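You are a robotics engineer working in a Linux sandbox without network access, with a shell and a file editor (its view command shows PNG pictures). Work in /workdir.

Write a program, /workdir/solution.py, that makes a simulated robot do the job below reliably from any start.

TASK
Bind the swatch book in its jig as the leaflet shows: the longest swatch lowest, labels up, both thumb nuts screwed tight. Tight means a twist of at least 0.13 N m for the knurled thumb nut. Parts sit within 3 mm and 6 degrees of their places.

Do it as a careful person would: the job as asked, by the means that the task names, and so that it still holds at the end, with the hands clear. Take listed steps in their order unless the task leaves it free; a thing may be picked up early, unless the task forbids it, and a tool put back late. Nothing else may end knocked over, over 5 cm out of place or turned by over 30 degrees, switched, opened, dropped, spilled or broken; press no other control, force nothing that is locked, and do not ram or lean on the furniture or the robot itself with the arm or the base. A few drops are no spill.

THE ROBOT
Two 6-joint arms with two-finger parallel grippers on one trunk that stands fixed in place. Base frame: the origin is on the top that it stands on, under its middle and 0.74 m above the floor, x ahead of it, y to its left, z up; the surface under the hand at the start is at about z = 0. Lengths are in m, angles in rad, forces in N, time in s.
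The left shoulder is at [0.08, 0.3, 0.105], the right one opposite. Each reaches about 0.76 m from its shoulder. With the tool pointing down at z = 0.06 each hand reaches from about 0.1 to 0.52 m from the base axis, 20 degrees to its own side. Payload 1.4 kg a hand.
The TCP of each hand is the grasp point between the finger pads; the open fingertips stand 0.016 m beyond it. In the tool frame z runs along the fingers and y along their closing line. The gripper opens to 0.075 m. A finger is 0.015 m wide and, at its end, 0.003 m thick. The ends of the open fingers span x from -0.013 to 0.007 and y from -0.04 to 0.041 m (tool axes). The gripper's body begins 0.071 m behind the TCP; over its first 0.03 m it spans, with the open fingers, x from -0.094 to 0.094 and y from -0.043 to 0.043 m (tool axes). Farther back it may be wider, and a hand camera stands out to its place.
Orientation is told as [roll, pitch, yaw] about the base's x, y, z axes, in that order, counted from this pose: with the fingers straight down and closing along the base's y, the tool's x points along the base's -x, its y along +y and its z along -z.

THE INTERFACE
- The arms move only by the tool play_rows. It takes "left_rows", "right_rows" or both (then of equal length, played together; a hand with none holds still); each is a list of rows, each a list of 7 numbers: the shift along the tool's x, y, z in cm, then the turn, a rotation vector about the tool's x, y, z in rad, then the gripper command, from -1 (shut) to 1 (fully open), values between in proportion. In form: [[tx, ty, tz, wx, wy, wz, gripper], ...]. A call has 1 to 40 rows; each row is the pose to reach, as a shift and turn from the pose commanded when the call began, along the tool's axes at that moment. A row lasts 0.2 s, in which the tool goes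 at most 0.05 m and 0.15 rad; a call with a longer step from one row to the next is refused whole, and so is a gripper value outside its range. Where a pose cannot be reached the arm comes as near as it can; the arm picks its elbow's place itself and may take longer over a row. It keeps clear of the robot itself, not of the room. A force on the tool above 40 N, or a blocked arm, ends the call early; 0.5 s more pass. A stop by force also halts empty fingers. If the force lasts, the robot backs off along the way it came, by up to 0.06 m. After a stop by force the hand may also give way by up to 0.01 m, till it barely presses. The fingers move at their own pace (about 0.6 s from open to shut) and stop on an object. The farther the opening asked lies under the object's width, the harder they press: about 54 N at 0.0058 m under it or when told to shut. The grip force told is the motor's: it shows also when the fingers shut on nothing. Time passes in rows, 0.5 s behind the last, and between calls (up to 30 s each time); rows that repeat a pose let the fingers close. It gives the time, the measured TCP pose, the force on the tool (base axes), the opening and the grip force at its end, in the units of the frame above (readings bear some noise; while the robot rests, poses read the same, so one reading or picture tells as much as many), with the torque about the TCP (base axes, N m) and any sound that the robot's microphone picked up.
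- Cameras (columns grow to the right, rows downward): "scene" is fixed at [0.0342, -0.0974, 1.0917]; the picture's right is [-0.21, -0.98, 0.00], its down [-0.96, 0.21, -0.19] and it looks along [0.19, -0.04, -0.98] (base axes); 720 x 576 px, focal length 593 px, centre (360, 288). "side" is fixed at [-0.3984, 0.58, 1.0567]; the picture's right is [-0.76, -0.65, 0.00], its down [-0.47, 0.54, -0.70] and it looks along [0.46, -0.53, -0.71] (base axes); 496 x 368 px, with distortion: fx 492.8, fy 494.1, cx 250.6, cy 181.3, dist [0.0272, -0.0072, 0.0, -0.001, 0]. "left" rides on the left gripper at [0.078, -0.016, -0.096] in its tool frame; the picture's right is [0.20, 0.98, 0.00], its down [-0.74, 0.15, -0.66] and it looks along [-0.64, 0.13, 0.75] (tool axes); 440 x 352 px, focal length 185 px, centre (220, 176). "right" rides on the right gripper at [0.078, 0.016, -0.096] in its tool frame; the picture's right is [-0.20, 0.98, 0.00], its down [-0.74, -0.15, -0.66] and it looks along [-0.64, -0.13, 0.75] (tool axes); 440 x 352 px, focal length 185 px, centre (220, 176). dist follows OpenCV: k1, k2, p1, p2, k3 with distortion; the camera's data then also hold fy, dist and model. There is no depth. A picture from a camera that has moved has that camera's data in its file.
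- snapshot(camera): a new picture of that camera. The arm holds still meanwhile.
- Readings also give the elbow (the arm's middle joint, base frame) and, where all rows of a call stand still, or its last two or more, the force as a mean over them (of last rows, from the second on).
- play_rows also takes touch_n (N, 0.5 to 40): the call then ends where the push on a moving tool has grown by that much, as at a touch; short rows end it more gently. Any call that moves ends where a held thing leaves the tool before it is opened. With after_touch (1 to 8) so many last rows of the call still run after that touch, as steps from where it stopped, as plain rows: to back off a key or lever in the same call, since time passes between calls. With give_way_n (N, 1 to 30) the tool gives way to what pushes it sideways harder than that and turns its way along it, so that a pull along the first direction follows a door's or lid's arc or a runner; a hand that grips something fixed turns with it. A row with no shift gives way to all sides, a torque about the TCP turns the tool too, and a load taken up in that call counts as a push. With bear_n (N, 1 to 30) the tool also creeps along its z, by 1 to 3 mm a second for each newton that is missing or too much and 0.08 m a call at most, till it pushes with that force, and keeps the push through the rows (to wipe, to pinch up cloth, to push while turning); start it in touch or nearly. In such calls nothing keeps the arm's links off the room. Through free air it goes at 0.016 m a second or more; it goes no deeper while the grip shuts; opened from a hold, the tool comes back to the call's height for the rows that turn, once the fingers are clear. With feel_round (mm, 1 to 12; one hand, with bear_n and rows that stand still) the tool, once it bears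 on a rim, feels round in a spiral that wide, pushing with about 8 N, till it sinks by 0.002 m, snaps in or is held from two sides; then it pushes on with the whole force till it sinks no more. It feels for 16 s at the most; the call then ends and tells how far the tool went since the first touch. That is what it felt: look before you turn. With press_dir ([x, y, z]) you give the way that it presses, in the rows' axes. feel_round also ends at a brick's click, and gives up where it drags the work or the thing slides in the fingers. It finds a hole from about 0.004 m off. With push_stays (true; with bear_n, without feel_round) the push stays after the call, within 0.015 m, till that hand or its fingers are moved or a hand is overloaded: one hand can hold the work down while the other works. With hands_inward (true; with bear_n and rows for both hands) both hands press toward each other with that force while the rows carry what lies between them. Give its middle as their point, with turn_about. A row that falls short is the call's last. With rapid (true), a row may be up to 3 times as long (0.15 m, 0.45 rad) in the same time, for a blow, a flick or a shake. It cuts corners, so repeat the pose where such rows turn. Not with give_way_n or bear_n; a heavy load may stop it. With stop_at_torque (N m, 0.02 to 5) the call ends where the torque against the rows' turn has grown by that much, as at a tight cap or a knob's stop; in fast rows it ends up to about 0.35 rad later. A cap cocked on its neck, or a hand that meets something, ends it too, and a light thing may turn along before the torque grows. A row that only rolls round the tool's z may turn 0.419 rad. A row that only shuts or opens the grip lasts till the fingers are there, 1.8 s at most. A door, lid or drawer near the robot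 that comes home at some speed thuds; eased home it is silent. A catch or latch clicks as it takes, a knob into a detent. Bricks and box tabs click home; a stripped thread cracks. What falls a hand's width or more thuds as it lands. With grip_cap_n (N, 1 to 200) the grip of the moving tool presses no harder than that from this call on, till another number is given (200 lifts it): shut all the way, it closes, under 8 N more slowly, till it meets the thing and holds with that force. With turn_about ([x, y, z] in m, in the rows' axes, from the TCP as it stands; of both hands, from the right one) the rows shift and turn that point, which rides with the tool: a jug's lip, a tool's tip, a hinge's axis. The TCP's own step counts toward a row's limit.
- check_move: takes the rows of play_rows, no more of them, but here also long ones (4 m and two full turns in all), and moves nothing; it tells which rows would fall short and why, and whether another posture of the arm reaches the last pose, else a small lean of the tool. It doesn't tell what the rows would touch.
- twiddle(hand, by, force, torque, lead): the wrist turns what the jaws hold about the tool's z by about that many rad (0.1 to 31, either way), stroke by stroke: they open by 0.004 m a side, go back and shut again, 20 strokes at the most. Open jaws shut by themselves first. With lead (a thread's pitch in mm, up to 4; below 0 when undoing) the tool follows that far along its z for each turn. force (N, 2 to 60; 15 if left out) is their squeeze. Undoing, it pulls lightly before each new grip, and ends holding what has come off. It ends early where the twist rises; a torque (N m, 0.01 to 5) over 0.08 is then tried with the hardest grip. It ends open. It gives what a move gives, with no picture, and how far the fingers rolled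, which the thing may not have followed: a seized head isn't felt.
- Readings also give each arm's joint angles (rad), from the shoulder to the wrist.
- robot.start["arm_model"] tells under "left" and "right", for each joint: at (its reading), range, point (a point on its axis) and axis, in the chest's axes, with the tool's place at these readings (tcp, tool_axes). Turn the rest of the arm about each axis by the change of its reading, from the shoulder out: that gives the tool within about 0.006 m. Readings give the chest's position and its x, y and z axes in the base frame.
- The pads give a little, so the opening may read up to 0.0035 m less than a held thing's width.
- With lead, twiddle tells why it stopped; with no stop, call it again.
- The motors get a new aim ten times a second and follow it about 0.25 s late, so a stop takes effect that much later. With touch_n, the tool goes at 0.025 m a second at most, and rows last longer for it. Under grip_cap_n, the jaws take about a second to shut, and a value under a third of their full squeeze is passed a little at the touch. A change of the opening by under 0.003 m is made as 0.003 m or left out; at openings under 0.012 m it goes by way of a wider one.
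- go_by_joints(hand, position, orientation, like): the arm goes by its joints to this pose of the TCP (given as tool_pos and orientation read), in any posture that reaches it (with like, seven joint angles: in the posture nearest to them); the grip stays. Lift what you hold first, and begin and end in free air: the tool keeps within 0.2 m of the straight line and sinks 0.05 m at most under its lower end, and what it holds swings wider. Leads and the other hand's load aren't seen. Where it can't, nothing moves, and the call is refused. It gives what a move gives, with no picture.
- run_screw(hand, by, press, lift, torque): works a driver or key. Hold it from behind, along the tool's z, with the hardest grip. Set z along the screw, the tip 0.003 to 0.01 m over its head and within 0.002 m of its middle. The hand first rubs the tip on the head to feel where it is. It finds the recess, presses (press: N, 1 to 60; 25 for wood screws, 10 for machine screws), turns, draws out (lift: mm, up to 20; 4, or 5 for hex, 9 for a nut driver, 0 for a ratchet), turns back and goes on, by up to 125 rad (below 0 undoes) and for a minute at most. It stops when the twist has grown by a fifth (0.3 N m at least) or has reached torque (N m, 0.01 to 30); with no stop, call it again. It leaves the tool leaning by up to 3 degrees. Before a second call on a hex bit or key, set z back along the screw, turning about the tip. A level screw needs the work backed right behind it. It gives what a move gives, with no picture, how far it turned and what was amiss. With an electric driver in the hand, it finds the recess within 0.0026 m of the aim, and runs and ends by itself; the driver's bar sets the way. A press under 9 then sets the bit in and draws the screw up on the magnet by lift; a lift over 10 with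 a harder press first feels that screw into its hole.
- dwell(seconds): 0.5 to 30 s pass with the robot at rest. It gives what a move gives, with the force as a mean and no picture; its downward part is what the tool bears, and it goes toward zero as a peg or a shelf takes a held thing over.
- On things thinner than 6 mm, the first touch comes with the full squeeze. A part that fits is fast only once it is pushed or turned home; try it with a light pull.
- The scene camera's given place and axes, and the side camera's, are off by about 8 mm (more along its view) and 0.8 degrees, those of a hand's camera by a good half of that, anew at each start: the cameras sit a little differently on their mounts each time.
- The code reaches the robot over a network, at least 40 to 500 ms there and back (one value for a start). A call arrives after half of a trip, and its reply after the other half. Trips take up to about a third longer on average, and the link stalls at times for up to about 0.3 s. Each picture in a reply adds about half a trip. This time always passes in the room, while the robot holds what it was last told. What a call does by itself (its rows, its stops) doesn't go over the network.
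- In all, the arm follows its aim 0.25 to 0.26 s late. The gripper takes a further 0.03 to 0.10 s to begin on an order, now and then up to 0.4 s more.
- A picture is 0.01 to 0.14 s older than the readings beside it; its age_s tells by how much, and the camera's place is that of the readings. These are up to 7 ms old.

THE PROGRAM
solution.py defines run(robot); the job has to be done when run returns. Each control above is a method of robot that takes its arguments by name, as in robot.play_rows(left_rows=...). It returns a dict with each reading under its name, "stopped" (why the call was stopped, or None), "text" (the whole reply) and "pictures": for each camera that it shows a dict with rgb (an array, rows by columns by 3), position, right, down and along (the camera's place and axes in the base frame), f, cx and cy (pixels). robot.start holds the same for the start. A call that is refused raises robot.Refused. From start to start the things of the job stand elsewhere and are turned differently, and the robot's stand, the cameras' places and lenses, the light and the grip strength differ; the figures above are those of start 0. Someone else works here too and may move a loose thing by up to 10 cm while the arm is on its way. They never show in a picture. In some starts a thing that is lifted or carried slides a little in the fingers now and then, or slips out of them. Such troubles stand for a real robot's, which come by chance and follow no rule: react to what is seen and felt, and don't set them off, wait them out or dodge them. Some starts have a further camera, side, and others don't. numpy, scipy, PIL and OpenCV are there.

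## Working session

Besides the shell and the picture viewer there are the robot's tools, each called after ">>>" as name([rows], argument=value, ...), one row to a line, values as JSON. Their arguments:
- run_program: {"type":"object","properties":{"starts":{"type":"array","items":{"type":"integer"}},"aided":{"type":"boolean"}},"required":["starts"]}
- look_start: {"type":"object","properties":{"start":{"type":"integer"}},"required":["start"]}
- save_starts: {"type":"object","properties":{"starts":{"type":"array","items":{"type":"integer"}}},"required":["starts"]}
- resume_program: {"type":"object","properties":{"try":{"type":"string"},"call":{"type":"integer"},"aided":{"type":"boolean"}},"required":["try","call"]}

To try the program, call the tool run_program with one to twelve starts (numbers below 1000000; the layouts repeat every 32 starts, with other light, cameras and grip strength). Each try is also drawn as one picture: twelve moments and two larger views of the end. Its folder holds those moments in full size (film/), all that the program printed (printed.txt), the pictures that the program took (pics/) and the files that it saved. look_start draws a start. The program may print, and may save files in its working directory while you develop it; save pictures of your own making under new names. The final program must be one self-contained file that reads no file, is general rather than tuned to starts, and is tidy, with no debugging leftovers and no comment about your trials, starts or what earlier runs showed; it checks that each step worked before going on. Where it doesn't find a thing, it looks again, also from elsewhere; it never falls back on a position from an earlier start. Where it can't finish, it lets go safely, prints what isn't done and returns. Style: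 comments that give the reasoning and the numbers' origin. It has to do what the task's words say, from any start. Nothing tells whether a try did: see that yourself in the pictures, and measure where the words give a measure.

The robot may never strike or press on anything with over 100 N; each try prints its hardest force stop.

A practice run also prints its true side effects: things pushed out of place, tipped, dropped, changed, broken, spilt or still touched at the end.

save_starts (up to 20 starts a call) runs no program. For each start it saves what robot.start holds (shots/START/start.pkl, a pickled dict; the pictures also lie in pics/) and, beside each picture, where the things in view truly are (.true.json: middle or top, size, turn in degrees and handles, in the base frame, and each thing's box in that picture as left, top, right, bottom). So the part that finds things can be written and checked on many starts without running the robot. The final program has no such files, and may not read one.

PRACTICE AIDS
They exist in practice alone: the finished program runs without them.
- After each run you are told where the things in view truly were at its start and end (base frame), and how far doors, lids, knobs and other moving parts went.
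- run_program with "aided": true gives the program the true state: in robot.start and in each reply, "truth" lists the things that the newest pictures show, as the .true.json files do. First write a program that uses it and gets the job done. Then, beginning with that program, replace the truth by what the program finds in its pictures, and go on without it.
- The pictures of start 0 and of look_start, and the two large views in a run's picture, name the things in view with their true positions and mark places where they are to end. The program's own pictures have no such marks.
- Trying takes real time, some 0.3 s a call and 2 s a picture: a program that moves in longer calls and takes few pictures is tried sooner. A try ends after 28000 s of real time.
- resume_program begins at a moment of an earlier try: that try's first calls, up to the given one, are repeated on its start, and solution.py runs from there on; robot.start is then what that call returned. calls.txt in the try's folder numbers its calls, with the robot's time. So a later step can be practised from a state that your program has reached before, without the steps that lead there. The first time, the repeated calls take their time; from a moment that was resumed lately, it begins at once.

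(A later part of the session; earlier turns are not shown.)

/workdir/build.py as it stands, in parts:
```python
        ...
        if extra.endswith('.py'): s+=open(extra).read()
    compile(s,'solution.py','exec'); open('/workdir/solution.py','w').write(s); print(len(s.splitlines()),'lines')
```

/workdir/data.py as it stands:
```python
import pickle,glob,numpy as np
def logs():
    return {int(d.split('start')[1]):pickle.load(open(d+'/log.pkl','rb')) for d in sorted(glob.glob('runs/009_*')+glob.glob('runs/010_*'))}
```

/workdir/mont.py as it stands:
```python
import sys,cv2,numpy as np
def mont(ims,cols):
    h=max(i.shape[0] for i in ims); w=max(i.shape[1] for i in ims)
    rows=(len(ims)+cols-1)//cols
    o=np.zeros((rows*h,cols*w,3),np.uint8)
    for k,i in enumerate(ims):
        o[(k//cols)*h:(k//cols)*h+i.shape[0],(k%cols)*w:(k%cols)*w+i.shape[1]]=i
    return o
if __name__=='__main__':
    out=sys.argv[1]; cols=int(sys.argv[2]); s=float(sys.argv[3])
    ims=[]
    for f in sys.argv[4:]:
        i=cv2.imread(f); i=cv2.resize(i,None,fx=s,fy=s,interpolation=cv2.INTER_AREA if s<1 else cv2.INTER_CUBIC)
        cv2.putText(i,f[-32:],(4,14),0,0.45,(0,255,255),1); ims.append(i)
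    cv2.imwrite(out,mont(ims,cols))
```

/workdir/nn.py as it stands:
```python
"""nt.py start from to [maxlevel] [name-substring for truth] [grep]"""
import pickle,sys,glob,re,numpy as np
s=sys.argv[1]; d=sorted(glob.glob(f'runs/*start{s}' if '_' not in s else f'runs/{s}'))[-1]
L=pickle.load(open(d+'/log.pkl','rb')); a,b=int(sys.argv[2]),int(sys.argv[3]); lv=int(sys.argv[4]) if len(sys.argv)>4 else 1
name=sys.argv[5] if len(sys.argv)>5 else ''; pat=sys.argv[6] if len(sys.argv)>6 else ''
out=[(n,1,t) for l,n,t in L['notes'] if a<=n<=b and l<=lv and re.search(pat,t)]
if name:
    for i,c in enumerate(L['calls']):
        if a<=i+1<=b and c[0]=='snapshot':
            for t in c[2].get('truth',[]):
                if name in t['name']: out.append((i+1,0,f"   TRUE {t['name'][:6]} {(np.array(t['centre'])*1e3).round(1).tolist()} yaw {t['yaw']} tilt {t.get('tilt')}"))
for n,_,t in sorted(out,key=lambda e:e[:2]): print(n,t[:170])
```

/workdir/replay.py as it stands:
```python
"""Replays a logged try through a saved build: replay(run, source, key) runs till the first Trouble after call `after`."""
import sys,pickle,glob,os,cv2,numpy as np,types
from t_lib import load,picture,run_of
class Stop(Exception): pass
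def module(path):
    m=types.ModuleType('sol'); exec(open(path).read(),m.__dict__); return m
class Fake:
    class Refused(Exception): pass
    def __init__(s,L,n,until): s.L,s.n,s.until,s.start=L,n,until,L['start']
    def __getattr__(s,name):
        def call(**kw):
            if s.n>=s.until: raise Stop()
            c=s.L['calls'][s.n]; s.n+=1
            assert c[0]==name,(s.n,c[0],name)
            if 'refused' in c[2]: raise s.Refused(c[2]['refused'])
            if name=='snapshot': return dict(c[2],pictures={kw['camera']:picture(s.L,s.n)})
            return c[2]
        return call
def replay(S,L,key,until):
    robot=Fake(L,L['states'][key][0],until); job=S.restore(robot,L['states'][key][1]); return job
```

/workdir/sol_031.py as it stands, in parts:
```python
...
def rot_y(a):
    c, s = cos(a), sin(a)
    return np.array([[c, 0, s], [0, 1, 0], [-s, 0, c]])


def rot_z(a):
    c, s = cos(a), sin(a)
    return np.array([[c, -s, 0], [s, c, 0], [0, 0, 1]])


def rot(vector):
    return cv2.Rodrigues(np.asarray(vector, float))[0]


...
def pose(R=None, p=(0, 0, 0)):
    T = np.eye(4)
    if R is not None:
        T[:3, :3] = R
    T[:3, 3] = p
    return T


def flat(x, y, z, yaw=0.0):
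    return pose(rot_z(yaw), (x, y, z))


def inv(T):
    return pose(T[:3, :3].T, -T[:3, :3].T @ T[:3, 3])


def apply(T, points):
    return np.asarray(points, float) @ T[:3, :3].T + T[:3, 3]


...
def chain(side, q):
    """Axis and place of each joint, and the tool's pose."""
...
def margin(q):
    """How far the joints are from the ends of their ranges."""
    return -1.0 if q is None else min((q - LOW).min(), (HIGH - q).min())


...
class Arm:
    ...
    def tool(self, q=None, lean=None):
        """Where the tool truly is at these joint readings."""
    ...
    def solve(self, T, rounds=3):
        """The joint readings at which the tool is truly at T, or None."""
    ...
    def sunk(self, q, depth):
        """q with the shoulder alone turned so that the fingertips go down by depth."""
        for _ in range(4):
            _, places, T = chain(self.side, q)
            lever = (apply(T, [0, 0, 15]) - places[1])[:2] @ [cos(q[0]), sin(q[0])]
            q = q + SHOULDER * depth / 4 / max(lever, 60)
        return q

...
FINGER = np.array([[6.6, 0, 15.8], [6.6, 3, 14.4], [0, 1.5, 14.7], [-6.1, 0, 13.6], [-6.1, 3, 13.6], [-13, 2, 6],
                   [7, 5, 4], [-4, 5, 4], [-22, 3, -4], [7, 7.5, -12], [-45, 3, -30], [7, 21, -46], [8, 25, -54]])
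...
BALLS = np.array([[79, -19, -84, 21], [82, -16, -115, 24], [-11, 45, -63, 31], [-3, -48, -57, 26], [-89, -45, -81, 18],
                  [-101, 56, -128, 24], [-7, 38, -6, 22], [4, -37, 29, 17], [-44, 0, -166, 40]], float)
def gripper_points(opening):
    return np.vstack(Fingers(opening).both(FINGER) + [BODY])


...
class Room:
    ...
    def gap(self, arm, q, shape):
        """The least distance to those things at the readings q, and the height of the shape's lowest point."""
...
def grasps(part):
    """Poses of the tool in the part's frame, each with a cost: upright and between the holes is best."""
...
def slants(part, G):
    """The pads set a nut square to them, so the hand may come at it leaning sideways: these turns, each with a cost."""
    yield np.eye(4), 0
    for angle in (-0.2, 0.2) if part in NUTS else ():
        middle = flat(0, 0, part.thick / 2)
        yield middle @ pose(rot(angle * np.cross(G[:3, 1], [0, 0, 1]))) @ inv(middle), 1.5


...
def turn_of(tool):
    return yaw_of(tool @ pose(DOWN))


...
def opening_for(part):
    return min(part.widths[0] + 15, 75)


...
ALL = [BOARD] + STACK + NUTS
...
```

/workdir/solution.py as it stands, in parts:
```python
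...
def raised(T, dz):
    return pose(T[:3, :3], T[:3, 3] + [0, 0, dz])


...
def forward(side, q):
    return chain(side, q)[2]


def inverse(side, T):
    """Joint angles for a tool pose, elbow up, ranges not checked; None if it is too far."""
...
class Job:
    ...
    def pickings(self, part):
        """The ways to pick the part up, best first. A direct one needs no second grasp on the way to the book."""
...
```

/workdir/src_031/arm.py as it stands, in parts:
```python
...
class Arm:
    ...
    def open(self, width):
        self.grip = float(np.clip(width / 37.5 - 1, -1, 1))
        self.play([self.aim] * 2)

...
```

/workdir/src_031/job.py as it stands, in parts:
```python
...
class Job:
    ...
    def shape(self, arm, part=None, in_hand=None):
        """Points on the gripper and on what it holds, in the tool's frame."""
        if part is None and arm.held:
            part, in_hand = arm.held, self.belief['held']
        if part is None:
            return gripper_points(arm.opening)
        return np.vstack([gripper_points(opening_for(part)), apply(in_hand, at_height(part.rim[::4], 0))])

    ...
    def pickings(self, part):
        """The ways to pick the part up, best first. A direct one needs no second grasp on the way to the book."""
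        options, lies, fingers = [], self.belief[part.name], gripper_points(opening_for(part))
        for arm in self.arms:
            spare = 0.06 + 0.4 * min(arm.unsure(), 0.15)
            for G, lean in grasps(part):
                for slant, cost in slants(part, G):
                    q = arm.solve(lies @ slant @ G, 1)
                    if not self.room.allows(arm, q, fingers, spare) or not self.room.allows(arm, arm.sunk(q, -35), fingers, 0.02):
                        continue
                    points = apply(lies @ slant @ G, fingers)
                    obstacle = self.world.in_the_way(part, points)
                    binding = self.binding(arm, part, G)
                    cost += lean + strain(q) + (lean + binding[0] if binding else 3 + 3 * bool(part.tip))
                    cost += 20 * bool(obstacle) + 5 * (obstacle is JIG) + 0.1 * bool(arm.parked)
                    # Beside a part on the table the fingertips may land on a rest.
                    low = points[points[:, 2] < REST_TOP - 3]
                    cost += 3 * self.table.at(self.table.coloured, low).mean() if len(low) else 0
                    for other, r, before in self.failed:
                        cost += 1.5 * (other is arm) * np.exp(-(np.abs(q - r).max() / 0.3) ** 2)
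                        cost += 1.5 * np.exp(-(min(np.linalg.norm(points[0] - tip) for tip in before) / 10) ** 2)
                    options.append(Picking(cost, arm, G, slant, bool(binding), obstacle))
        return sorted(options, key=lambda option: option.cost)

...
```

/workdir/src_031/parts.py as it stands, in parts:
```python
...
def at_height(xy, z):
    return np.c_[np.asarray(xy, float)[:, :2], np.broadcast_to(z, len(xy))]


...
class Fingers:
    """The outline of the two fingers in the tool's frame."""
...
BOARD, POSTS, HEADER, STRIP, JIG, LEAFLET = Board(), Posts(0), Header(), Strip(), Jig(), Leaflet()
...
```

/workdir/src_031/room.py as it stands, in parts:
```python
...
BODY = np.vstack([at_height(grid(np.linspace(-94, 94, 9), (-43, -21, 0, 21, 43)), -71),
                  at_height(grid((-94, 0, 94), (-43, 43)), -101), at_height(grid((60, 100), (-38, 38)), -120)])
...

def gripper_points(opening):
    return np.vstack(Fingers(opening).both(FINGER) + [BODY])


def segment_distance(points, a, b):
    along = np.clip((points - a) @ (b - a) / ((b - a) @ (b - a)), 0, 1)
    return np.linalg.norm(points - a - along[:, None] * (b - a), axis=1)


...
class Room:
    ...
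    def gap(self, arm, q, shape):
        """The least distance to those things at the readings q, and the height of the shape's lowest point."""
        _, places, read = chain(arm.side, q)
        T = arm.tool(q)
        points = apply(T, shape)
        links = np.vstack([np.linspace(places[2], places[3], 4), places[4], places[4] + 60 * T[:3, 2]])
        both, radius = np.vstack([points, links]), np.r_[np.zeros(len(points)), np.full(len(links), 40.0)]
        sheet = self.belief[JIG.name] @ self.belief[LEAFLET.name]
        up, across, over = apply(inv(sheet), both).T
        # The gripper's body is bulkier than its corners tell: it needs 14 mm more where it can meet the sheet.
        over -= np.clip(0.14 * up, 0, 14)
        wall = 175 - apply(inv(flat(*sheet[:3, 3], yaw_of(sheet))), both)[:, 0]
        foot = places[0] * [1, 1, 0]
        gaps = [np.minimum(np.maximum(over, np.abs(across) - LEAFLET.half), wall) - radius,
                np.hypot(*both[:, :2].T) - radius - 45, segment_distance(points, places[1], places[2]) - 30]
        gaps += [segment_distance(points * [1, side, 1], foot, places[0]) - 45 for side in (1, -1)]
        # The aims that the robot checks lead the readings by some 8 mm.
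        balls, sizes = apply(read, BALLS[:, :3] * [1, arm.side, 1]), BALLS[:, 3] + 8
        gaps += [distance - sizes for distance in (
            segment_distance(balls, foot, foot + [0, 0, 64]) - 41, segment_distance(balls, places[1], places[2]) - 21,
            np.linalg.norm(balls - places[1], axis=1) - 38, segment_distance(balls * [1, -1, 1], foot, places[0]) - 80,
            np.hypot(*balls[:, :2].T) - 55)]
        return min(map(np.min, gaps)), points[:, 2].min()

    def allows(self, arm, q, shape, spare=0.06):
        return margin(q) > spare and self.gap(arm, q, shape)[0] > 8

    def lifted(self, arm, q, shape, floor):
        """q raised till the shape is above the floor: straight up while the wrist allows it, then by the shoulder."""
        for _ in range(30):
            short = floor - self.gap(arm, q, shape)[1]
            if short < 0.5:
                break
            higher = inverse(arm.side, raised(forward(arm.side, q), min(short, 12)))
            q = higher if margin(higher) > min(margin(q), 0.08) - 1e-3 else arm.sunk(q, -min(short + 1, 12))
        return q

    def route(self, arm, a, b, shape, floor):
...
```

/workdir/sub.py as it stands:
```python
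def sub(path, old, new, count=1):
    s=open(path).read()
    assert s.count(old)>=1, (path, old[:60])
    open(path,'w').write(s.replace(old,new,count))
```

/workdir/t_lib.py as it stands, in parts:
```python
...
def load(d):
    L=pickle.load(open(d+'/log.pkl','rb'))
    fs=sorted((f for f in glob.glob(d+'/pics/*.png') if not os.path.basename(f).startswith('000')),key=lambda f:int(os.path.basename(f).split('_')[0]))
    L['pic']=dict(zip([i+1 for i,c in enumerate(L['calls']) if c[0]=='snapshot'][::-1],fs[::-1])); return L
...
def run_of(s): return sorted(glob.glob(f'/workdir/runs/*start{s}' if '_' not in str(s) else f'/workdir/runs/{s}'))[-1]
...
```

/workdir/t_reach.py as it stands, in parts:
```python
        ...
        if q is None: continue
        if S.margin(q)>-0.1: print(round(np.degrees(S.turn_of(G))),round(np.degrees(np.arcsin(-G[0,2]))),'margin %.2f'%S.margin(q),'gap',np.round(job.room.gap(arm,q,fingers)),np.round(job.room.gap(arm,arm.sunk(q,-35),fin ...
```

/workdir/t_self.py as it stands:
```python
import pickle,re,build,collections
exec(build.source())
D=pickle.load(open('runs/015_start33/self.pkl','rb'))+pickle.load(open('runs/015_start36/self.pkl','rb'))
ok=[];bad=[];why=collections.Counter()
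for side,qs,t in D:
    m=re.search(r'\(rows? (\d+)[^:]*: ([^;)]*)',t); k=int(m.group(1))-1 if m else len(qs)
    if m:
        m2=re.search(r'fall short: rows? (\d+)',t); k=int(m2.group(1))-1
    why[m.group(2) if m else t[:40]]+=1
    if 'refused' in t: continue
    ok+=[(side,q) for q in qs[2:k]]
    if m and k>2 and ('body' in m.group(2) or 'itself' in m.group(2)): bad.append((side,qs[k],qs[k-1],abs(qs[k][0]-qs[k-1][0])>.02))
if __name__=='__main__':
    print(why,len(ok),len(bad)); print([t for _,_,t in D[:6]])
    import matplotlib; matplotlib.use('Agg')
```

```bash
cd /workdir && python - <<'E'
from replay import *
S=module('sol_031.py'); np.set_printoptions(precision=2,suppress=True,linewidth=200)
for d in sorted(glob.glob('runs/031_*')):
    L=load(d); k=max((k for k in L['states'] if isinstance(k,int))); job=replay(S,L,k,10**9); b=job.belief
    print(d[-9:],b['jig'][:3,3],[ (b[a.errors][:3],b[a.errors][3:12]*100) for a in job.arms[1:]])
L=load(run_of('031_start1004')); job=replay(S,L,12,10**9)
part=S.ALL[12]; lies=job.belief[part.name]; fingers=S.gripper_points(S.opening_for(part))
for shift in (0,11):
  print('shift',shift)
  for arm in job.arms:
    for G,c in S.grasps(part):
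      for slant,_ in S.slants(part,G):
        q=arm.solve(S.flat(shift,0,0)@lies@slant@G,1)
        if q is None: continue
        if S.margin(q)>0.0 and job.room.gap(arm,q,fingers)[0]>-8: print(arm.name,round(np.degrees(S.turn_of(G))),round(np.degrees(np.arcsin(-(S.rot_z(-S.turn_of(G))@G[:3,:3])[0,2]))),slant[2,2]<1,'margin %.2f'%S.margin(q),'gap',np.round(job.room.gap(arm,q,fingers)),np.round(job.room.gap(arm,arm.sunk(q,-35),fingers)),q.round(2))
E
```

```text
start1001 [ 292.7  -101.22    0.62] [(array([-3.92, -0.49, -0.12]), array([ 0.02, -1.28,  0.  ,  0.28,  0.3 ,  0.85,  0.65, -2.5 ,  3.95]))]
start1002 [317.21 102.32   0.29] [(array([-0.07, -0.63, -2.49]), array([-0.78, -1.56, -0.  , -0.53,  0.02,  0.52, -6.48,  1.71,  8.5 ]))]
start1003 [305.57  -1.24   0.34] [(array([-5.78,  5.05,  1.9 ]), array([-0.26, -1.06, -0.  , -1.24, -0.36,  1.4 , -4.27,  0.26, -5.42]))]
start1004 [289.57   0.46   0.31] [(array([ 4.67,  1.19, -1.25]), array([-0.39, -1.64, -0.  , -0.92,  1.24,  0.48,  4.82,  2.  , -2.85]))]
_start114 [ 302.86 -202.98    0.38] [(array([-3.78,  0.59,  0.54]), array([ 0.05, -2.25, -0.  ,  0.15,  1.21,  1.7 , -3.8 , -0.8 , -8.84]))]
1_start19 [297.64 201.14   0.51] [(array([-5.33,  1.32,  1.43]), array([-0.03, -0.11,  0.  ,  0.89,  0.13,  1.45, -0.71, -1.38, -1.7 ]))]
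_start236 [286.11   0.19   0.42] [(array([ 3.01,  1.09, -1.74]), array([-0.38, -1.79, -0.  , -0.6 ,  0.26,  1.34,  4.59,  1.91, -2.91]))]
_start239 [304.66 196.85   0.17] [(array([-4.08,  1.71, -0.18]), array([-0.3 , -0.25,  0.  ,  1.13, -0.35, -0.65, -3.52, -5.54, -4.73]))]
_start246 [ 300.22 -199.76    0.35] [(array([ 2.37, -2.02,  1.76]), array([-0.4 , -1.7 , -0.01, -2.11,  1.6 ,  1.11,  0.02,  3.6 ,  5.23]))]
_start267 [302.78  -0.19   0.24] [(array([-5.26,  1.09,  1.7 ]), array([-0.25, -1.16, -0.  ,  0.32,  0.7 ,  0.74, -4.12,  0.13, -5.32]))]
_start298 [308.6  102.7    0.47] [(array([-5.85, -0.87, -2.22]), array([-0.62, -1.11, -0.  ,  0.1 , -0.67,  1.3 , -6.31,  1.48,  9.1 ]))]
1_start94 [304.97   0.2    0.48] [(array([-2.62,  4.07,  1.95]), array([-0.28, -1.04,  0.  ,  0.67, -0.15,  1.49, -3.95, -3.01, -3.78]))]
shift 0
shift 11
right -30 20 True margin 0.45 gap [-2.  0.] [-2. 33.] [ 0.11 -0.11  0.94  1.09  0.04  0.68]
right -30 30 True margin 0.42 gap [0. 0.] [ 8. 36.] [0.02 0.07 0.88 1.12 0.09 0.59]
```

```bash
cd /workdir && cat > t_near.py <<'E'
from replay import *
S=module('sol_031.py'); np.set_printoptions(precision=2,suppress=True,linewidth=200)
from math import *
def terms(job,arm,q,shape):
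    _,places,read=S.chain(arm.side,q); T=arm.tool(q); points=S.apply(T,shape); sd=S.segment_distance
    links=np.vstack([np.linspace(places[2],places[3],4),places[4],places[4]+60*T[:3,2]])
    both,radius=np.vstack([points,links]),np.r_[np.zeros(len(points)),np.full(len(links),40.0)]
    foot=places[0]*[1,1,0]; balls,sizes=S.apply(read,S.BALLS[:,:3]*[1,arm.side,1]),S.BALLS[:,3]+8
    g=dict(pole=np.hypot(*both[:,:2].T)-radius-45,upper=sd(points,places[1],places[2])-30,own=sd(points,foot,places[0])-45,oth=sd(points*[1,-1,1],foot,places[0])-45,
      bfoot=sd(balls,foot,foot+[0,0,64])-41-sizes,bupper=sd(balls,places[1],places[2])-21-sizes,bsh=np.linalg.norm(balls-places[1],axis=1)-38-sizes,both=sd(balls*[1,-1,1],foot,places[0])-80-sizes,bpole=np.hypot(*balls[:,:2].T)-55-sizes)
    return {k:(int(v.min()),int(v.argmin())) for k,v in g.items() if v.min()<8}, points[-len(S.BODY):,2].min()
L=load(run_of('031_start1004')); job=replay(S,L,12,10**9)
part=S.ALL[12]; lies=job.belief[part.name]; fingers=S.gripper_points(S.opening_for(part))
print(lies[:3,3])
for arm in job.arms:
    out=[]
    for turn in np.arange(24)*pi/12:
      for pitch in np.radians(range(-60,46,5)):
        R=S.rot_z(turn)@S.rot_y(pitch)@S.DOWN; pad,lowest=R@[0,0,12],(S.FINGER@R.T)[:,2].min()
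        G=S.pose(R,(-pad[0],-pad[1],4-lowest))
        for a in (0,-.2,.2,-.4,.4):
            m=S.flat(0,0,6.5); slant=m@S.pose(S.rot(a*np.cross(G[:3,1],[0,0,1])))@S.inv(m)
            q=arm.solve(lies@slant@G,1)
            if S.margin(q)>0.03:
                t,z=terms(job,arm,q,fingers); out.append((min([v[0] for v in t.values()]+[8]),round(degrees(turn)),round(degrees(pitch)),a,round(S.margin(q),2),round(z),t))
    for o in sorted(out,key=lambda o:-o[0])[:14]: print(arm.name,*o)
E
python t_near.py
```

```text
[ 117.31 -255.83    0.  ]
left -34 195 -55 0.2 0.33 -26 {'both': (-34, 6)}
left -35 195 -60 0.4 0.32 -42 {'both': (-35, 7)}
left -35 195 -55 0.4 0.39 -33 {'both': (-35, 7)}
left -36 195 -50 0.2 0.38 -15 {'both': (-36, 6)}
left -37 195 -50 0.4 0.44 -23 {'both': (-37, 6)}
left -38 195 -45 0.2 0.42 -5 {'both': (-38, 6)}
left -39 195 -45 0.4 0.48 -13 {'both': (-39, 6)}
left -39 210 -55 0 0.57 -18 {'both': (-39, 7)}
left -39 210 -50 0 0.53 -7 {'both': (-39, 7)}
left -39 210 -45 0 0.45 3 {'both': (-39, 7)}
left -40 30 25 -0.4 0.24 24 {'oth': (-8, 66), 'both': (-40, 0)}
left -40 30 30 -0.2 0.26 24 {'oth': (-3, 67), 'both': (-40, 7)}
left -40 30 30 -0.4 0.26 14 {'oth': (1, 66), 'both': (-40, 7)}
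left -40 195 -40 0.2 0.44 6 {'both': (-40, 6)}
right 8 0 30 -0.4 0.37 14 {}
right 8 0 35 -0.4 0.35 5 {}
right 8 0 40 -0.4 0.33 -5 {}
right 8 0 45 -0.4 0.3 -15 {}
right 6 0 25 -0.4 0.39 24 {'upper': (6, 61)}
right 4 15 45 -0.4 0.3 -15 {'upper': (4, 66)}
right 3 0 20 -0.4 0.4 33 {'upper': (3, 61), 'own': (5, 61)}
right 1 15 40 -0.4 0.32 -5 {'upper': (1, 66)}
right 1 30 45 0 0.34 2 {'upper': (1, 68), 'bsh': (5, 0)}
right 0 0 15 -0.4 0.42 42 {'upper': (1, 61), 'own': (0, 61), 'bfoot': (7, 6), 'bsh': (3, 2)}
right 0 30 45 -0.2 0.33 -7 {'upper': (0, 66)}
right 0 30 45 0.2 0.33 -7 {'upper': (0, 69), 'bupper': (0, 0), 'bsh': (0, 0)}
right 0 45 45 0 0.34 2 {'upper': (1, 68), 'bfoot': (4, 7), 'bupper': (3, 0), 'bsh': (0, 0)}
right 0 45 45 -0.2 0.33 -7 {'upper': (0, 67), 'bfoot': (5, 7), 'bsh': (7, 0)}
```

```bash
cd /workdir && sed -e "s/upper=sd(points,places\[1\],places\[2\])-30,own=sd(points,foot,places\[0\])-45,oth=sd(points\*\[1,-1,1\],foot,places\[0\])-45,//" -e "s/range(-60,46,5)/range(-40,37,6)/" -e "s/(0,-.2,.2,-.4,.4)/(0,-.2,.2)/" -e "s/for arm in job.arms:/for arm in job.arms[1:]:/" t_near.py > /tmp/t_near2.py && cp /tmp/t_near2.py t_near2.py && python t_near2.py; cat x_self.py | head -40; cat t_self4.py | head -40
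```

```text
[ 117.31 -255.83    0.  ]
right 8 0 26 -0.2 0.43 32 {}
right 8 0 32 -0.2 0.4 20 {}
right 8 15 32 -0.2 0.4 20 {}
right 7 0 20 -0.2 0.45 44 {'bfoot': (7, 6), 'bsh': (7, 2)}
right 4 15 26 -0.2 0.43 32 {'bsh': (4, 0)}
right 0 0 14 -0.2 0.46 55 {'bfoot': (6, 6), 'bsh': (0, 2)}
right 0 0 32 0 0.43 29 {'bsh': (0, 0)}
right 0 15 20 -0.2 0.45 44 {'bsh': (0, 0)}
right 0 345 26 -0.2 0.43 32 {'bfoot': (0, 6), 'bsh': (4, 2)}
right 0 345 32 -0.2 0.41 20 {'bfoot': (0, 6)}
right -1 15 8 -0.2 0.48 66 {'bsh': (-1, 0)}
right -1 15 14 -0.2 0.47 55 {'bsh': (-1, 0)}
right -1 30 32 -0.2 0.4 20 {'bsh': (-1, 0)}
right -1 345 26 0 0.46 41 {'bfoot': (-1, 6), 'bsh': (5, 2)}

def real_run(robot):
    B = Belief(); arms = [Arm(robot, B, n) for n in ('left', 'right')]
    for a in arms: a.anchor()
    for a in arms: a.go(a.tucked(a.q[0]), 1.5)
    rng = np.random.default_rng(int(1e4 * robot.start['left_tool_pos'][0])); out = []
    for a, b in (arms, arms[::-1]):
        b.go(b.tucked(b.side * 2.35), 1.5); a.go(a.tucked(0), 1.5); a.go(a.polar(0, 300, 130, -0.2), 1.5)
        n = 0
        while n < 250:
            pitch, tilt, roll, z = rng.uniform(-0.7, 0.45), rng.normal(0, 0.06), rng.uniform(-1.9, 1.9) * rng.choice([.3, 1]), rng.uniform(10, 140)
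            if n % 3: b0 = b1 = rng.uniform(-0.6, 0.6); r0, r1 = 300, 30
            else: b0 = -a.side * 0.6; b1 = -a.side * 2.0; r0 = r1 = rng.uniform(150, 480)
            qs = []
            for s in np.linspace(0, 1, 37):
                bb = b0 + (b1 - b0) * s; r = r0 + (r1 - r0) * s
                q = inverse(a.side, pose(rot_z(bb) @ rot_y(pitch) @ rot_x(tilt) @ rot_z(roll) @ DOWN, (60 + r * cos(bb), 300 * a.side + r * sin(bb), z)))
                if margin(q) < 0.02:
                    if qs: break
                    continue
                qs.append(q)
            if len(qs) < 8: continue
            qs = [a.aim + (qs[0] - a.aim) * s for s in (1 / 3, 2 / 3)] + qs
            steps = [inv(forward(a.side, a.aim)) @ forward(a.side, q) for q in qs]
            rows = [[*(D[:3, 3] / 10).tolist(), *rotvec(D[:3, :3]).tolist(), 1] for D in steps]; n += 1
            try: out.append((a.side, qs, robot.check_move(**{a.name + '_rows': rows})['text']))
            except robot.Refused as e: out.append((a.side, qs, 'refused ' + str(e)))
        a.go(a.tucked(0), 1.5)
    pickle.dump(out, open('self.pkl', 'wb'))
from t_self import *
class A:
    def __init__(s,side): s.side=side
    def tool(s,q): return forward(s.side,q)
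b={JIG.name:flat(900,0,0),LEAFLET.name:flat(900,0,0)@pose(rot_y(-1))}
R=Room(b); sh=gripper_points(75)
g=np.array([R.gap(A(s),(x+y)/2,sh)[0] for s,x,y,_ in bad]); print(np.percentile(g,[0,5,25,50,75,90,95,99,100]).round())
for i in np.argsort(-g)[:14]:
    s,x,y,arc=bad[i]; _,pl,T=chain(s,x); print(g[i].round(),arc,(T[:3,3]*[1,s,1]).round(),(pl[4]*[1,s,1]).round(),(pl[3]*[1,s,1]).round(),(pl[2]*[1,s,1]).round(),np.degrees(x*[s,1,1,1,s,s]).round())
```

```bash
cd /workdir && cat t_plan.py; python - <<'E'
import pickle,numpy as np
for k in range(32):
    st,pic,things=pickle.load(open(f'/workdir/cases/{k}.pkl','rb'))
    import glob,json
    seen={}
    for s in range(k,300,32):
        for f in glob.glob(f'/workdir/shots/{s}/**/*.true.json',recursive=True):
            for t in json.load(open(f)) if isinstance(json.load(open(f)),list) else json.load(open(f))['things']:
                if 'nut' in t['name'] or 'white' in t['name'] or 'board' in t['name']: seen[(t['name'][:5],tuple(int(round(100*x)) for x in t['centre'][:2]))]=1
    print(k,sorted(seen))
E
```

```text
from data import *
import sys,time,build,os
exec(build.source())
from mont import mont
L=logs(); ims=[]
class R:
    Refused=Exception
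    def __init__(s,start): s.start=start
for s in list(map(int,sys.argv[1:])) or L:
    e=L[s]['log'][0]; J=Job(R(e['read'])); w=J.world; t0=time.time(); v=View(e['pic'],[])
    w.find_jig(v)
    for p in SEARCH_ORDER: w.find_in_scene(v,p)
    J.table=Table(v,J.belief['scene']); cl=lambda P:J.table.at(J.table.distance,P); out=[]
    im=v.rgb[...,::-1].astype(np.uint8).copy(); P=at_height(grid(np.arange(0,640,8.),np.arange(-720,720,8.)),0)
    for uv in v.pixel(apply(inv(J.belief['scene']),P[cl(P)>12])): cv2.circle(im,tuple(map(int,uv)),0,(0,255,0),-1)
    for p in [BOARD]+STACK+NUTS:
        if p not in w.lying: out.append(p.name[:3]+' MISSING'); w.bound.append(p); continue
        o=J.pickings(p); b=w.lies_on(p) or w.lies_on(JIG)
        if not o: out.append(p.name[:3]+' UNREACH')
        else:
            c,a,G,d,ob=o[0]; t=f"{p.name[:3]} {a.name[0]}{np.degrees(asin(-G[0,2])):.0f}{'f' if G[0,0]>0 else ''} {c:.1f}"+(' ON' if b else '')+(' OB '+ob.name[:3] if ob else '')
            if not d or b is p:
                sp=J.free_spot(a,p,G); t+=' RELAY' if sp is not None else ' NOSPOT'
                if sp is not None: cv2.polylines(im,[v.pixel(apply(inv(J.belief['scene'])@sp,at_height(p.rim,0))).astype(np.int32)],True,(0,0,255),1)
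            if p in NUTS: t+=' sw '+' '.join(f'{-np.diff(J.sweep(a,p))[0]:.1f}' for a in J.arms)
            out.append(t)
        w.lying.remove(p)
        w.bound.append(p)
    print(s,J.belief['jig'][:2,3].round(),', '.join(out),f'{time.time()-t0:.0f}s',flush=True); cv2.imwrite(f'v/plan{s}.png',im[:480])
0 [('back ', (40, 19)), ('knurl', (43, -32)), ('knurl', (54, -39)), ('white', (39, -45))]
1 [('back ', (35, 17)), ('knurl', (41, -43)), ('knurl', (45, -41)), ('white', (14, -10))]
2 [('back ', (43, 38)), ('knurl', (39, -29)), ('knurl', (44, 14)), ('white', (41, -16))]
3 [('back ', (36, 39)), ('knurl', (29, -26)), ('knurl', (41, -13)), ('white', (14, -2))]
4 [('back ', (38, 24)), ('knurl', (37, -40)), ('knurl', (37, -26)), ('white', (42, -10))]
5 [('back ', (36, 16)), ('knurl', (8, -14)), ('knurl', (47, -6)), ('white', (54, -27))]
6 [('back ', (40, 37)), ('knurl', (37, -7)), ('knurl', (46, -21)), ('white', (33, -17))]
7 [('back ', (40, 45)), ('knurl', (44, 4)), ('knurl', (46, 16)), ('white', (35, -23))]
8 [('back ', (39, 17)), ('knurl', (43, -58)), ('knurl', (58, -47)), ('white', (27, -44))]
9 [('back ', (41, 10)), ('knurl', (8, -50)), ('knurl', (39, -59)), ('white', (40, -41))]
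10 [('back ', (41, 46)), ('knurl', (43, -22)), ('knurl', (46, -32)), ('white', (30, 8))]
11 [('back ', (39, 26)), ('knurl', (43, -45)), ('knurl', (43, -34)), ('white', (30, 7))]
12 [('back ', (37, 20)), ('knurl', (13, -26)), ('knurl', (40, -42)), ('white', (44, -34))]
13 [('back ', (37, 10)), ('knurl', (10, -52)), ('knurl', (29, -28)), ('white', (38, -42))]
14 [('back ', (32, 8)), ('knurl', (46, -13)), ('knurl', (68, -32)), ('white', (53, -30))]
15 [('back ', (40, 42)), ('knurl', (4, -11)), ('knurl', (44, -28)), ('white', (13, 14))]
16 [('back ', (40, 14)), ('knurl', (35, -50)), ('knurl', (47, -20)), ('white', (36, -52))]
17 [('back ', (42, 48)), ('knurl', (46, -19)), ('knurl', (52, -3)), ('white', (35, -18))]
18 [('back ', (40, 10)), ('knurl', (26, -26)), ('knurl', (43, -54)), ('white', (30, -17))]
19 [('back ', (43, 40)), ('knurl', (28, -24)), ('knurl', (30, -15)), ('white', (32, 20))]
20 [('back ', (38, 28)), ('knurl', (36, -45)), ('knurl', (38, -11)), ('white', (30, -8))]
21 [('back ', (40, -1)), ('knurl', (28, -68)), ('knurl', (46, -56)), ('white', (37, -54))]
22 [('back ', (49, 6)), ('knurl', (9, -46)), ('knurl', (46, -22)), ('white', (42, -54))]
23 [('back ', (42, 34)), ('knurl', (14, -21)), ('knurl', (47, -26)), ('white', (38, -13))]
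24 [('back ', (41, 40)), ('knurl', (34, 12)), ('knurl', (54, -8)), ('white', (40, -20))]
25 [('back ', (36, 11)), ('knurl', (40, -45)), ('knurl', (42, -51)), ('white', (34, -30))]
26 [('back ', (41, 27)), ('knurl', (33, -16)), ('knurl', (44, -45)), ('white', (13, -47))]
27 [('back ', (40, 42)), ('knurl', (39, -22)), ('knurl', (50, -8)), ('white', (32, -9))]
28 [('back ', (41, 30)), ('knurl', (35, -31)), ('knurl', (38, -24)), ('white', (41, -18))]
29 [('back ', (40, 43)), ('knurl', (36, -8)), ('knurl', (40, -11)), ('white', (36, -20))]
30 [('back ', (38, 26)), ('knurl', (33, -44)), ('knurl', (41, -31)), ('white', (33, 1))]
31 [('back ', (38, 27)), ('knurl', (40, -29)), ('knurl', (43, -34)), ('white', (29, 1))]
```

```bash
cd /workdir && python - <<'E'
from sub import sub
sub('src/room.py',"""        foot = places[0] * [1, 1, 0]
        gaps = [np.minimum(np.maximum(over, np.abs(across) - LEAFLET.half), wall) - radius,
                np.hypot(*both[:, :2].T) - radius - 45, segment_distance(points, places[1], places[2]) - 30]
        gaps += [segment_distance(points * [1, side, 1], foot, places[0]) - 45 for side in (1, -1)]
""","""        gaps = [np.minimum(np.maximum(over, np.abs(across) - LEAFLET.half), wall) - radius, np.hypot(*both[:, :2].T) - radius - 45]
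        # The balls stand for the gripper's body here, whose corners would claim more room than it takes.
        front, foot = points[shape[:, 2] != np.clip(shape[:, 2], *BODY_SPAN)], places[0] * [1, 1, 0]
        gaps += [segment_distance(front, places[1], places[2]) - 30]
        gaps += [segment_distance(front * [1, side, 1], foot, places[0]) - 45 for side in (1, -1)]
""")
E
grep -n "BODY" src/*.py
```

```text
src/job.py:49:        if heights.min() > 1 and heights[-len(BODY):].min() > 12 and (way[0] > 0.9 or not isinstance(part, NutOnSide)):
src/job.py:244:        outline = at_height(np.vstack([part.rim[::2, :2], part.face, hand[-len(BODY):][hand[-len(BODY):, 2] < 25, :2]]), 0)
src/room.py:6:BODY = np.vstack([at_height(grid(np.linspace(-94, 94, 9), (-43, -21, 0, 21, 43)), -71),
src/room.py:15:    return np.vstack(Fingers(opening).both(FINGER) + [BODY])
src/room.py:55:        front, foot = points[shape[:, 2] != np.clip(shape[:, 2], *BODY_SPAN)], places[0] * [1, 1, 0]
```

```bash
cd /workdir && git stash 2>/dev/null; cp src/room.py /tmp/room_new.py; cp src_031/room.py src/room.py; python t_self4.py 2>&1 | head -4; python - <<'E'
from sub import sub
sub('src/room.py',"""        foot = places[0] * [1, 1, 0]
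        gaps = [np.minimum(np.maximum(over, np.abs(across) - LEAFLET.half), wall) - radius,
                np.hypot(*both[:, :2].T) - radius - 45, segment_distance(points, places[1], places[2]) - 30]
        gaps += [segment_distance(points * [1, side, 1], foot, places[0]) - 45 for side in (1, -1)]
""","""        gaps = [np.minimum(np.maximum(over, np.abs(across) - LEAFLET.half), wall) - radius, np.hypot(*both[:, :2].T) - radius - 45]
        # Towards the robot the balls stand for the gripper's body, whose corners would claim more room than it takes.
        front, foot = points[len(BODY):], places[0] * [1, 1, 0]
        gaps += [segment_distance(front, places[1], places[2]) - 30]
        gaps += [segment_distance(front * [1, side, 1], foot, places[0]) - 45 for side in (1, -1)]
""")
sub('src/room.py',"np.vstack(Fingers(opening).both(FINGER) + [BODY])","np.vstack([BODY] + Fingers(opening).both(FINGER))")
sub('src/job.py',"heights[-len(BODY):].min()","heights[:len(BODY)].min()")
sub('src/job.py',"""        outline = at_height(np.vstack([part.rim[::2, :2], part.face, hand[-len(BODY):][hand[-len(BODY):, 2] < 25, :2]]), 0)
""","""        body = hand[:len(BODY)]
        outline = at_height(np.vstack([part.rim[::2, :2], part.face, body[body[:, 2] < 25, :2]]), 0)
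""")
sub('src/job.py',"np.linalg.norm(points[0] - tip)","np.linalg.norm(points[len(BODY)] - tip)")
sub('src/job.py',"""                    if not self.room.allows(arm, q, fingers, spare) or not self.room.allows(arm, arm.sunk(q, -35), fingers, 0.02):
                        continue
""","""                    if margin(q) < spare or margin(above := arm.sunk(q, -35)) < 0.02:
                        continue
                    gap = min(self.room.gap(arm, at, fingers)[0] for at in (q, above))
                    if gap < 0:
                        continue
""")
sub('src/job.py',"""                    cost += 20 * bool(obstacle) + 5 * (obstacle is JIG) + 0.1 * bool(arm.parked)
""","""                    cost += 20 * bool(obstacle) + 5 * (obstacle is JIG) + 0.1 * bool(arm.parked)
                    # A pose without the usual clearance is a last resort.
                    cost += (gap < CLEARANCE) * (22 - 0.3 * gap)
""")
sub('src/room.py',"self.gap(arm, q, shape)[0] > 8","self.gap(arm, q, shape)[0] > CLEARANCE")
sub('src/room.py',"""

def gripper_points""","""CLEARANCE = 8


def gripper_points""")
E
sed -n 1,20p src/room.py; python t_self4.py 2>&1 | head -8
```

```text
[-82. -69. -35. -14.  -7.  -5.  -3.   5.  28.]
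28.0 True [128. 164.  13.] [118. 122. 180.] [120. 116. 254.] [ 49. 332. 363.] [-72. -12.  51.  55.  -5.  59.]
26.0 True [130. 145.  10.] [141. 211. 169.] [122. 232. 237.] [-41. 412. 306.] [-48. -40.  70.  38.  -5. -59.]
21.0 True [ 89. 114.  11.] [140. 169. 165.] [132. 183. 238.] [ 13. 377. 345.] [-58. -25.  64.  39. -11. -73.]


# ---------------------------------------------------------------------------------------------- the room
FINGER = np.array([[6.6, 0, 15.8], [6.6, 3, 14.4], [0, 1.5, 14.7], [-6.1, 0, 13.6], [-6.1, 3, 13.6], [-13, 2, 6],
                   [7, 5, 4], [-4, 5, 4], [-22, 3, -4], [7, 7.5, -12], [-45, 3, -30], [7, 21, -46], [8, 25, -54]])
BODY = np.vstack([at_height(grid(np.linspace(-94, 94, 9), (-43, -21, 0, 21, 43)), -71),
                  at_height(grid((-94, 0, 94), (-43, 43)), -101), at_height(grid((60, 100), (-38, 38)), -120)])
# The robot refuses poses in which the gripper nears its own body. These balls (x, y, z, radius; left hand, camera
# first) give the same limit as its check_move does, to about 6 mm.
BALLS = np.array([[79, -19, -84, 21], [82, -16, -115, 24], [-11, 45, -63, 31], [-3, -48, -57, 26], [-89, -45, -81, 18],
                  [-101, 56, -128, 24], [-7, 38, -6, 22], [4, -37, 29, 17], [-44, 0, -166, 40]], float)
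CLEARANCE = 8


def gripper_points(opening):
    return np.vstack([BODY] + Fingers(opening).both(FINGER))


def segment_distance(points, a, b):
    along = np.clip((points - a) @ (b - a) / ((b - a) @ (b - a)), 0, 1)
[-82. -69. -34.  -9.  -6.  -4.  -2.   5.  28.]
28.0 True [128. 164.  13.] [118. 122. 180.] [120. 116. 254.] [ 49. 332. 363.] [-72. -12.  51.  55.  -5.  59.]
26.0 True [130. 145.  10.] [141. 211. 169.] [122. 232. 237.] [-41. 412. 306.] [-48. -40.  70.  38.  -5. -59.]
21.0 True [ 89. 114.  11.] [140. 169. 165.] [132. 183. 238.] [ 13. 377. 345.] [-58. -25.  64.  39. -11. -73.]
10.0 False [223. 358.  16.] [169. 305. 170.] [129. 303. 233.] [-118.  291.  279.] [  3. -49.  73.  33.   8.  37.]
9.0 True [190. 118.  21.] [141. 153. 182.] [121. 189. 243.] [  8. 394. 336.] [-61. -29.  64.  21.   6.  13.]
9.0 False [241. 193.  18.] [185. 198. 181.] [156. 222. 245.] [-27. 371. 334.] [-39. -30.  64.  25.  13.  -6.]
8.0 True [186. 381.  19.] [111. 364. 173.] [ 86. 332. 235.] [-73. 136. 233.] [ 51. -61.  74.  44.  -6. -42.]
```

```bash
cd /workdir && python - <<'E'
from sub import sub
sub('src/room.py',"""        \"\"\"q raised till the shape is above the floor: straight up while the wrist allows it, then by the shoulder.\"\"\"
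        for _ in range(30):
            short = floor - self.gap(arm, q, shape)[1]
            if short < 0.5:
                break
            higher = inverse(arm.side, raised(forward(arm.side, q), min(short, 12)))
            q = higher if margin(higher) > min(margin(q), 0.08) - 1e-3 else arm.sunk(q, -min(short + 1, 12))
        return q
""","""        \"\"\"q raised till the shape is above the floor: straight up while there is room for that, then by the shoulder.\"\"\"
        for _ in range(30):
            gap, height = self.gap(arm, q, shape)
            if height > floor - 0.5:
                break
            higher = inverse(arm.side, raised(forward(arm.side, q), min(floor - height, 12)))
            free = margin(higher) > min(margin(q), 0.08) - 1e-3 and self.gap(arm, higher, shape)[0] > min(gap, CLEARANCE) - 1
            q = higher if free else arm.sunk(q, -min(floor - height + 1, 12))
        return q
""")
E
python build.py; python - <<'E'
from replay import *
S=module('solution.py'); np.set_printoptions(precision=2,suppress=True,linewidth=200)
for r in ('031_start1004','031_start236'):
    L=load(run_of(r)); job=replay(S,L,12,10**9); part=S.ALL[12]; fingers=S.gripper_points(S.opening_for(part))
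    for o in job.pickings(part)[:4]:
        G=o.grasp; q=o.arm.solve(job.belief[part.name]@o.slant@G); up=job.room.lifted(o.arm,q,fingers,80)
        print(r,round(o.cost,1),o.arm.name,round(np.degrees(S.turn_of(G))),round(np.degrees(np.arccos(-G[2,2]))),o.slant[2,2]<1,q,job.room.gap(o.arm,q,fingers),up,job.room.gap(o.arm,up,fingers),o.arm.tool(up)[:3,3], o.arm.tool(o.arm.sunk(q,-21))[:3,3]-o.arm.tool(q)[:3,3],o.arm.tool(o.arm.sunk(q,-41))[:3,3]-o.arm.tool(q)[:3,3])
E
```

```text
2335 lines
031_start1004 6.0 right 0 30 True [0.37 0.09 0.86 1.12 0.01 0.44] (np.float64(9.03042963286974), np.float64(0.007557600884126714)) [ 0.37 -0.52  0.75  1.33  0.01  0.44] (np.float64(7.610900865974543), np.float64(79.99799522941743)) [ 138.49 -246.85   95.54] [20.84  8.1  19.77] [32.42 12.68 38.69]
031_start1004 25.5 right 0 20 True [ 0.44 -0.11  0.93  1.09 -0.04  0.5 ] (np.float64(7.327973427872848), np.float64(0.00756059637550166)) [ 0.44 -0.5   0.74  1.35 -0.04  0.5 ] (np.float64(6.753070670165513), np.float64(79.9972510516293)) [ 136.84 -245.35   96.38] [19.72  9.34 18.9 ] [31.05 14.79 37.3 ]
031_start236 6.0 right 0 30 True [0.36 0.09 0.86 1.13 0.   0.43] (np.float64(8.20232366237073), np.float64(0.008838187683519294)) [ 0.36 -0.52  0.75  1.34  0.    0.43] (np.float64(7.4951145221959905), np.float64(79.99831160885006)) [ 136.06 -248.05   95.58] [21.18  8.13 19.6 ] [32.93 12.74 38.5 ]
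031_start236 25.5 right 0 20 True [ 0.43 -0.1   0.93  1.09 -0.04  0.49] (np.float64(7.3838339380207145), np.float64(0.008836309290870759)) [ 0.43 -0.5   0.73  1.35 -0.04  0.49] (np.float64(6.50747840159157), np.float64(79.9974475986588)) [ 134.22 -246.61   96.41] [20.07  9.41 18.81] [31.54 14.88 37.22]
```

```bash
cd /workdir && python nn.py 031_start1002 75 215 1 "black|board" "PICK|PUT|MISS|enter|posts|slid|TROUBLE|held" | cut -c1-150 | head -60; python nn.py 031_start1002 100 135 0 "b" "zzz" | grep -v -E "blue|bindin|ribbed" | head -30
```

```text
76   posts 0.74 2.7 [0.18 -0.06 0.00 0.00 0.00 -0.30]
76 PICK black swatch right cost 2.0 G -4.1 -20.0 flip False
87   posts 0.64 1.67 [0.22 -0.03 -0.00 0.00 0.00 -0.31]
89   posts 0.96 1.71 [0.14 -0.19 0.00 -0.00 0.01 -0.31]
99   held [1.44 0.05 15.1] [-0.49 33.7 0.18] 0.30
104   held [1.45 0.04 15.2] [-0.50 33.8 0.21] 0.13
107   held [1.43 0.05 15.1] [-0.48 33.7 0.23] 0.02
114   enter 0.00 0.00 depth -0.11 at [1.02 0.63 0.11 0.16 0.40 0.08] F [-4.6 -6.8 -2.6]
115   enter 0.00 0.00 depth -1.37 at [1.61 -4.7 1.37 -1.73 -0.61 -0.30] F [-0.20 1.00 1.50]
116   enter 0.00 0.00 depth -0.17 at [2.2 -4.4 0.17 -2.0 -0.61 -0.33] F [-3.6 -6.4 -0.50]
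117   enter 0.00 0.00 depth 0.44 at [3.4 -4.2 -0.44 -2.7 -0.67 -0.69] F [-8.2 -11.0 -3.2]
118   held [1.43 0.07 15.1] [-0.57 33.7 0.27] 0.82
119   enter 0.00 0.00 depth 0.37 at [3.4 -4.2 -0.37 -2.6 -0.69 -0.69] F [-7.5 -10.6 -2.3]
119 MISS black swatch 0.00 0.00
122   held [1.42 0.06 15.0] [-0.66 34.1 0.29] 1.99
129   held [1.35 0.06 15.0] [-0.73 34.1 0.27] 0.59
130   enter 1.50 0.00 depth -3.4 at [1.46 -0.09 3.4 1.38 0.50 0.08] F [1.80 4.7 2.0]
131   enter 1.50 0.00 depth -0.65 at [0.90 -5.1 0.65 -0.90 0.55 -0.21] F [0.70 1.20 1.70]
132   enter 1.50 0.00 depth -1.02 at [1.10 -5.8 1.02 -1.07 0.27 -0.28] F [1.90 3.6 2.7]
133   enter 1.50 0.00 depth 0.76 at [3.1 -8.9 -0.76 -2.9 -0.65 -0.63] F [-0.40 0.00 1.10]
134   held [1.33 0.07 15.0] [-0.75 34.1 0.28] 0.32
135   enter 1.50 0.00 depth 0.67 at [3.1 -8.9 -0.67 -2.9 -0.71 -0.63] F [0.10 0.00 1.30]
135 MISS black swatch 1.50 0.00
138   held [1.33 0.06 15.0] [-0.75 34.1 0.28] 0.07
149   held [1.28 0.06 15.0] [-0.76 34.1 0.28] 0.30
154   enter -1.50 0.00 depth -4.7 at [0.50 1.62 4.7 1.94 -0.50 0.11] F [0.80 2.0 2.6]
155   enter -1.50 0.00 depth -5.6 at [3.0 0.34 5.6 0.94 -1.58 -0.54] F [-6.8 -10.8 -4.2]
156   enter -1.50 0.00 depth -6.7 at [2.9 -0.49 6.7 1.00 -1.89 -0.62] F [-3.5 -4.3 -1.40]
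157   enter -1.50 0.00 depth -6.8 at [7.2 0.79 6.8 0.79 -3.5 -1.19] F [-5.8 -9.1 -2.8]
158   held [1.17 0.05 15.0] [-0.76 34.1 0.30] 2.1
159   enter -1.50 0.00 depth -6.8 at [7.4 0.81 6.8 0.80 -3.5 -1.22] F [-6.5 -9.1 -3.7]
159 MISS black swatch -1.50 0.00
162   held [1.19 0.05 15.1] [-0.78 34.1 0.31] 0.15
173   held [1.18 0.05 15.1] [-0.79 34.1 0.31] 0.10
184   enter 0.75 -1.30 depth -7.3 at [1.09 -1.51 7.3 1.19 -0.68 -0.01] F [0.30 -0.60 2.2]
185   enter 0.75 -1.30 depth -5.3 at [4.5 -2.5 5.3 0.15 -2.1 -0.38] F [-0.20 0.50 2.2]
186   enter 0.75 -1.30 depth -6.4 at [4.4 -2.7 6.4 0.38 -2.3 -0.39] F [1.70 1.50 3.2]
187   enter 0.75 -1.30 depth -0.61 at [6.6 -6.1 0.61 -2.1 -3.0 -0.79] F [-3.3 -5.3 0.10]
188   held [1.15 0.05 15.1] [-0.79 34.0 0.32] 0.14
189   enter 0.75 -1.30 depth -0.84 at [6.8 -5.8 0.84 -1.99 -3.1 -0.80] F [-3.8 -5.1 -0.10]
189 MISS black swatch 0.75 -1.30
192   held [1.12 0.04 15.1] [-0.80 34.0 0.32] 0.41
200   held [1.17 0.05 15.1] [-0.81 34.0 0.33] 0.39
201   enter -0.75 -1.30 depth -4.5 at [-0.19 -1.19 4.5 0.85 0.48 -0.05] F [-3.6 -4.2 -0.60]
202   enter -0.75 -1.30 depth -1.83 at [0.14 -5.6 1.83 -1.30 0.18 -0.36] F [-4.6 -6.3 -1.40]
203   enter -0.75 -1.30 depth -3.1 at [0.39 -6.3 3.1 -1.31 -0.25 -0.42] F [-2.2 -3.2 0.50]
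204   enter -0.75 -1.30 depth -1.41 at [2.6 -9.7 1.41 -3.4 -1.23 -0.99] F [-7.1 -10.4 -2.2]
205   held [1.17 0.05 15.1] [-0.82 34.0 0.33] 0.16
206   enter -0.75 -1.30 depth -1.46 at [2.7 -9.7 1.46 -3.4 -1.22 -1.00] F [-6.7 -9.4 -2.6]
206 MISS black swatch -0.75 -1.30
209   held [1.19 0.05 15.0] [-0.82 33.8 0.32] 0.39
104    TRUE back b [300.0, 100.0, 35.0] yaw -90.0 tilt 0
104    TRUE black  [294.0, 101.0, 70.0] yaw -90.0 tilt 2
104    TRUE knurle [433.0, -222.0, 7.0] yaw 30.0 tilt 0
104    TRUE knurle [463.0, -317.0, 7.0] yaw -86.0 tilt 0
107    TRUE back b [300.0, 100.0, 35.0] yaw -90.0 tilt 0
107    TRUE black  [292.0, 101.0, 70.0] yaw -90.0 tilt 1
107    TRUE knurle [433.0, -222.0, 7.0] yaw 30.0 tilt 0
107    TRUE knurle [463.0, -317.0, 7.0] yaw -86.0 tilt 0
118    TRUE back b [301.0, 100.0, 35.0] yaw -90.0 tilt 0
118    TRUE black  [294.0, 95.0, 61.0] yaw -91.0 tilt 2
118    TRUE knurle [433.0, -222.0, 7.0] yaw 30.0 tilt 0
118    TRUE knurle [463.0, -317.0, 7.0] yaw -86.0 tilt 0
122    TRUE back b [301.0, 100.0, 35.0] yaw -90.0 tilt 0
122    TRUE black  [293.0, 95.0, 62.0] yaw -90.0 tilt 1
122    TRUE knurle [433.0, -222.0, 7.0] yaw 30.0 tilt 0
122    TRUE knurle [463.0, -317.0, 7.0] yaw -86.0 tilt 0
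129    TRUE back b [301.0, 100.0, 35.0] yaw -90.0 tilt 0
129    TRUE black  [292.0, 100.0, 66.0] yaw -90.0 tilt 1
129    TRUE knurle [433.0, -222.0, 7.0] yaw 30.0 tilt 0
129    TRUE knurle [463.0, -317.0, 7.0] yaw -86.0 tilt 0
134    TRUE back b [301.0, 100.0, 35.0] yaw -90.0 tilt 0
134    TRUE black  [295.0, 91.0, 62.0] yaw -91.0 tilt 2
134    TRUE knurle [433.0, -222.0, 7.0] yaw 30.0 tilt 0
134    TRUE knurle [463.0, -317.0, 7.0] yaw -86.0 tilt 0
```

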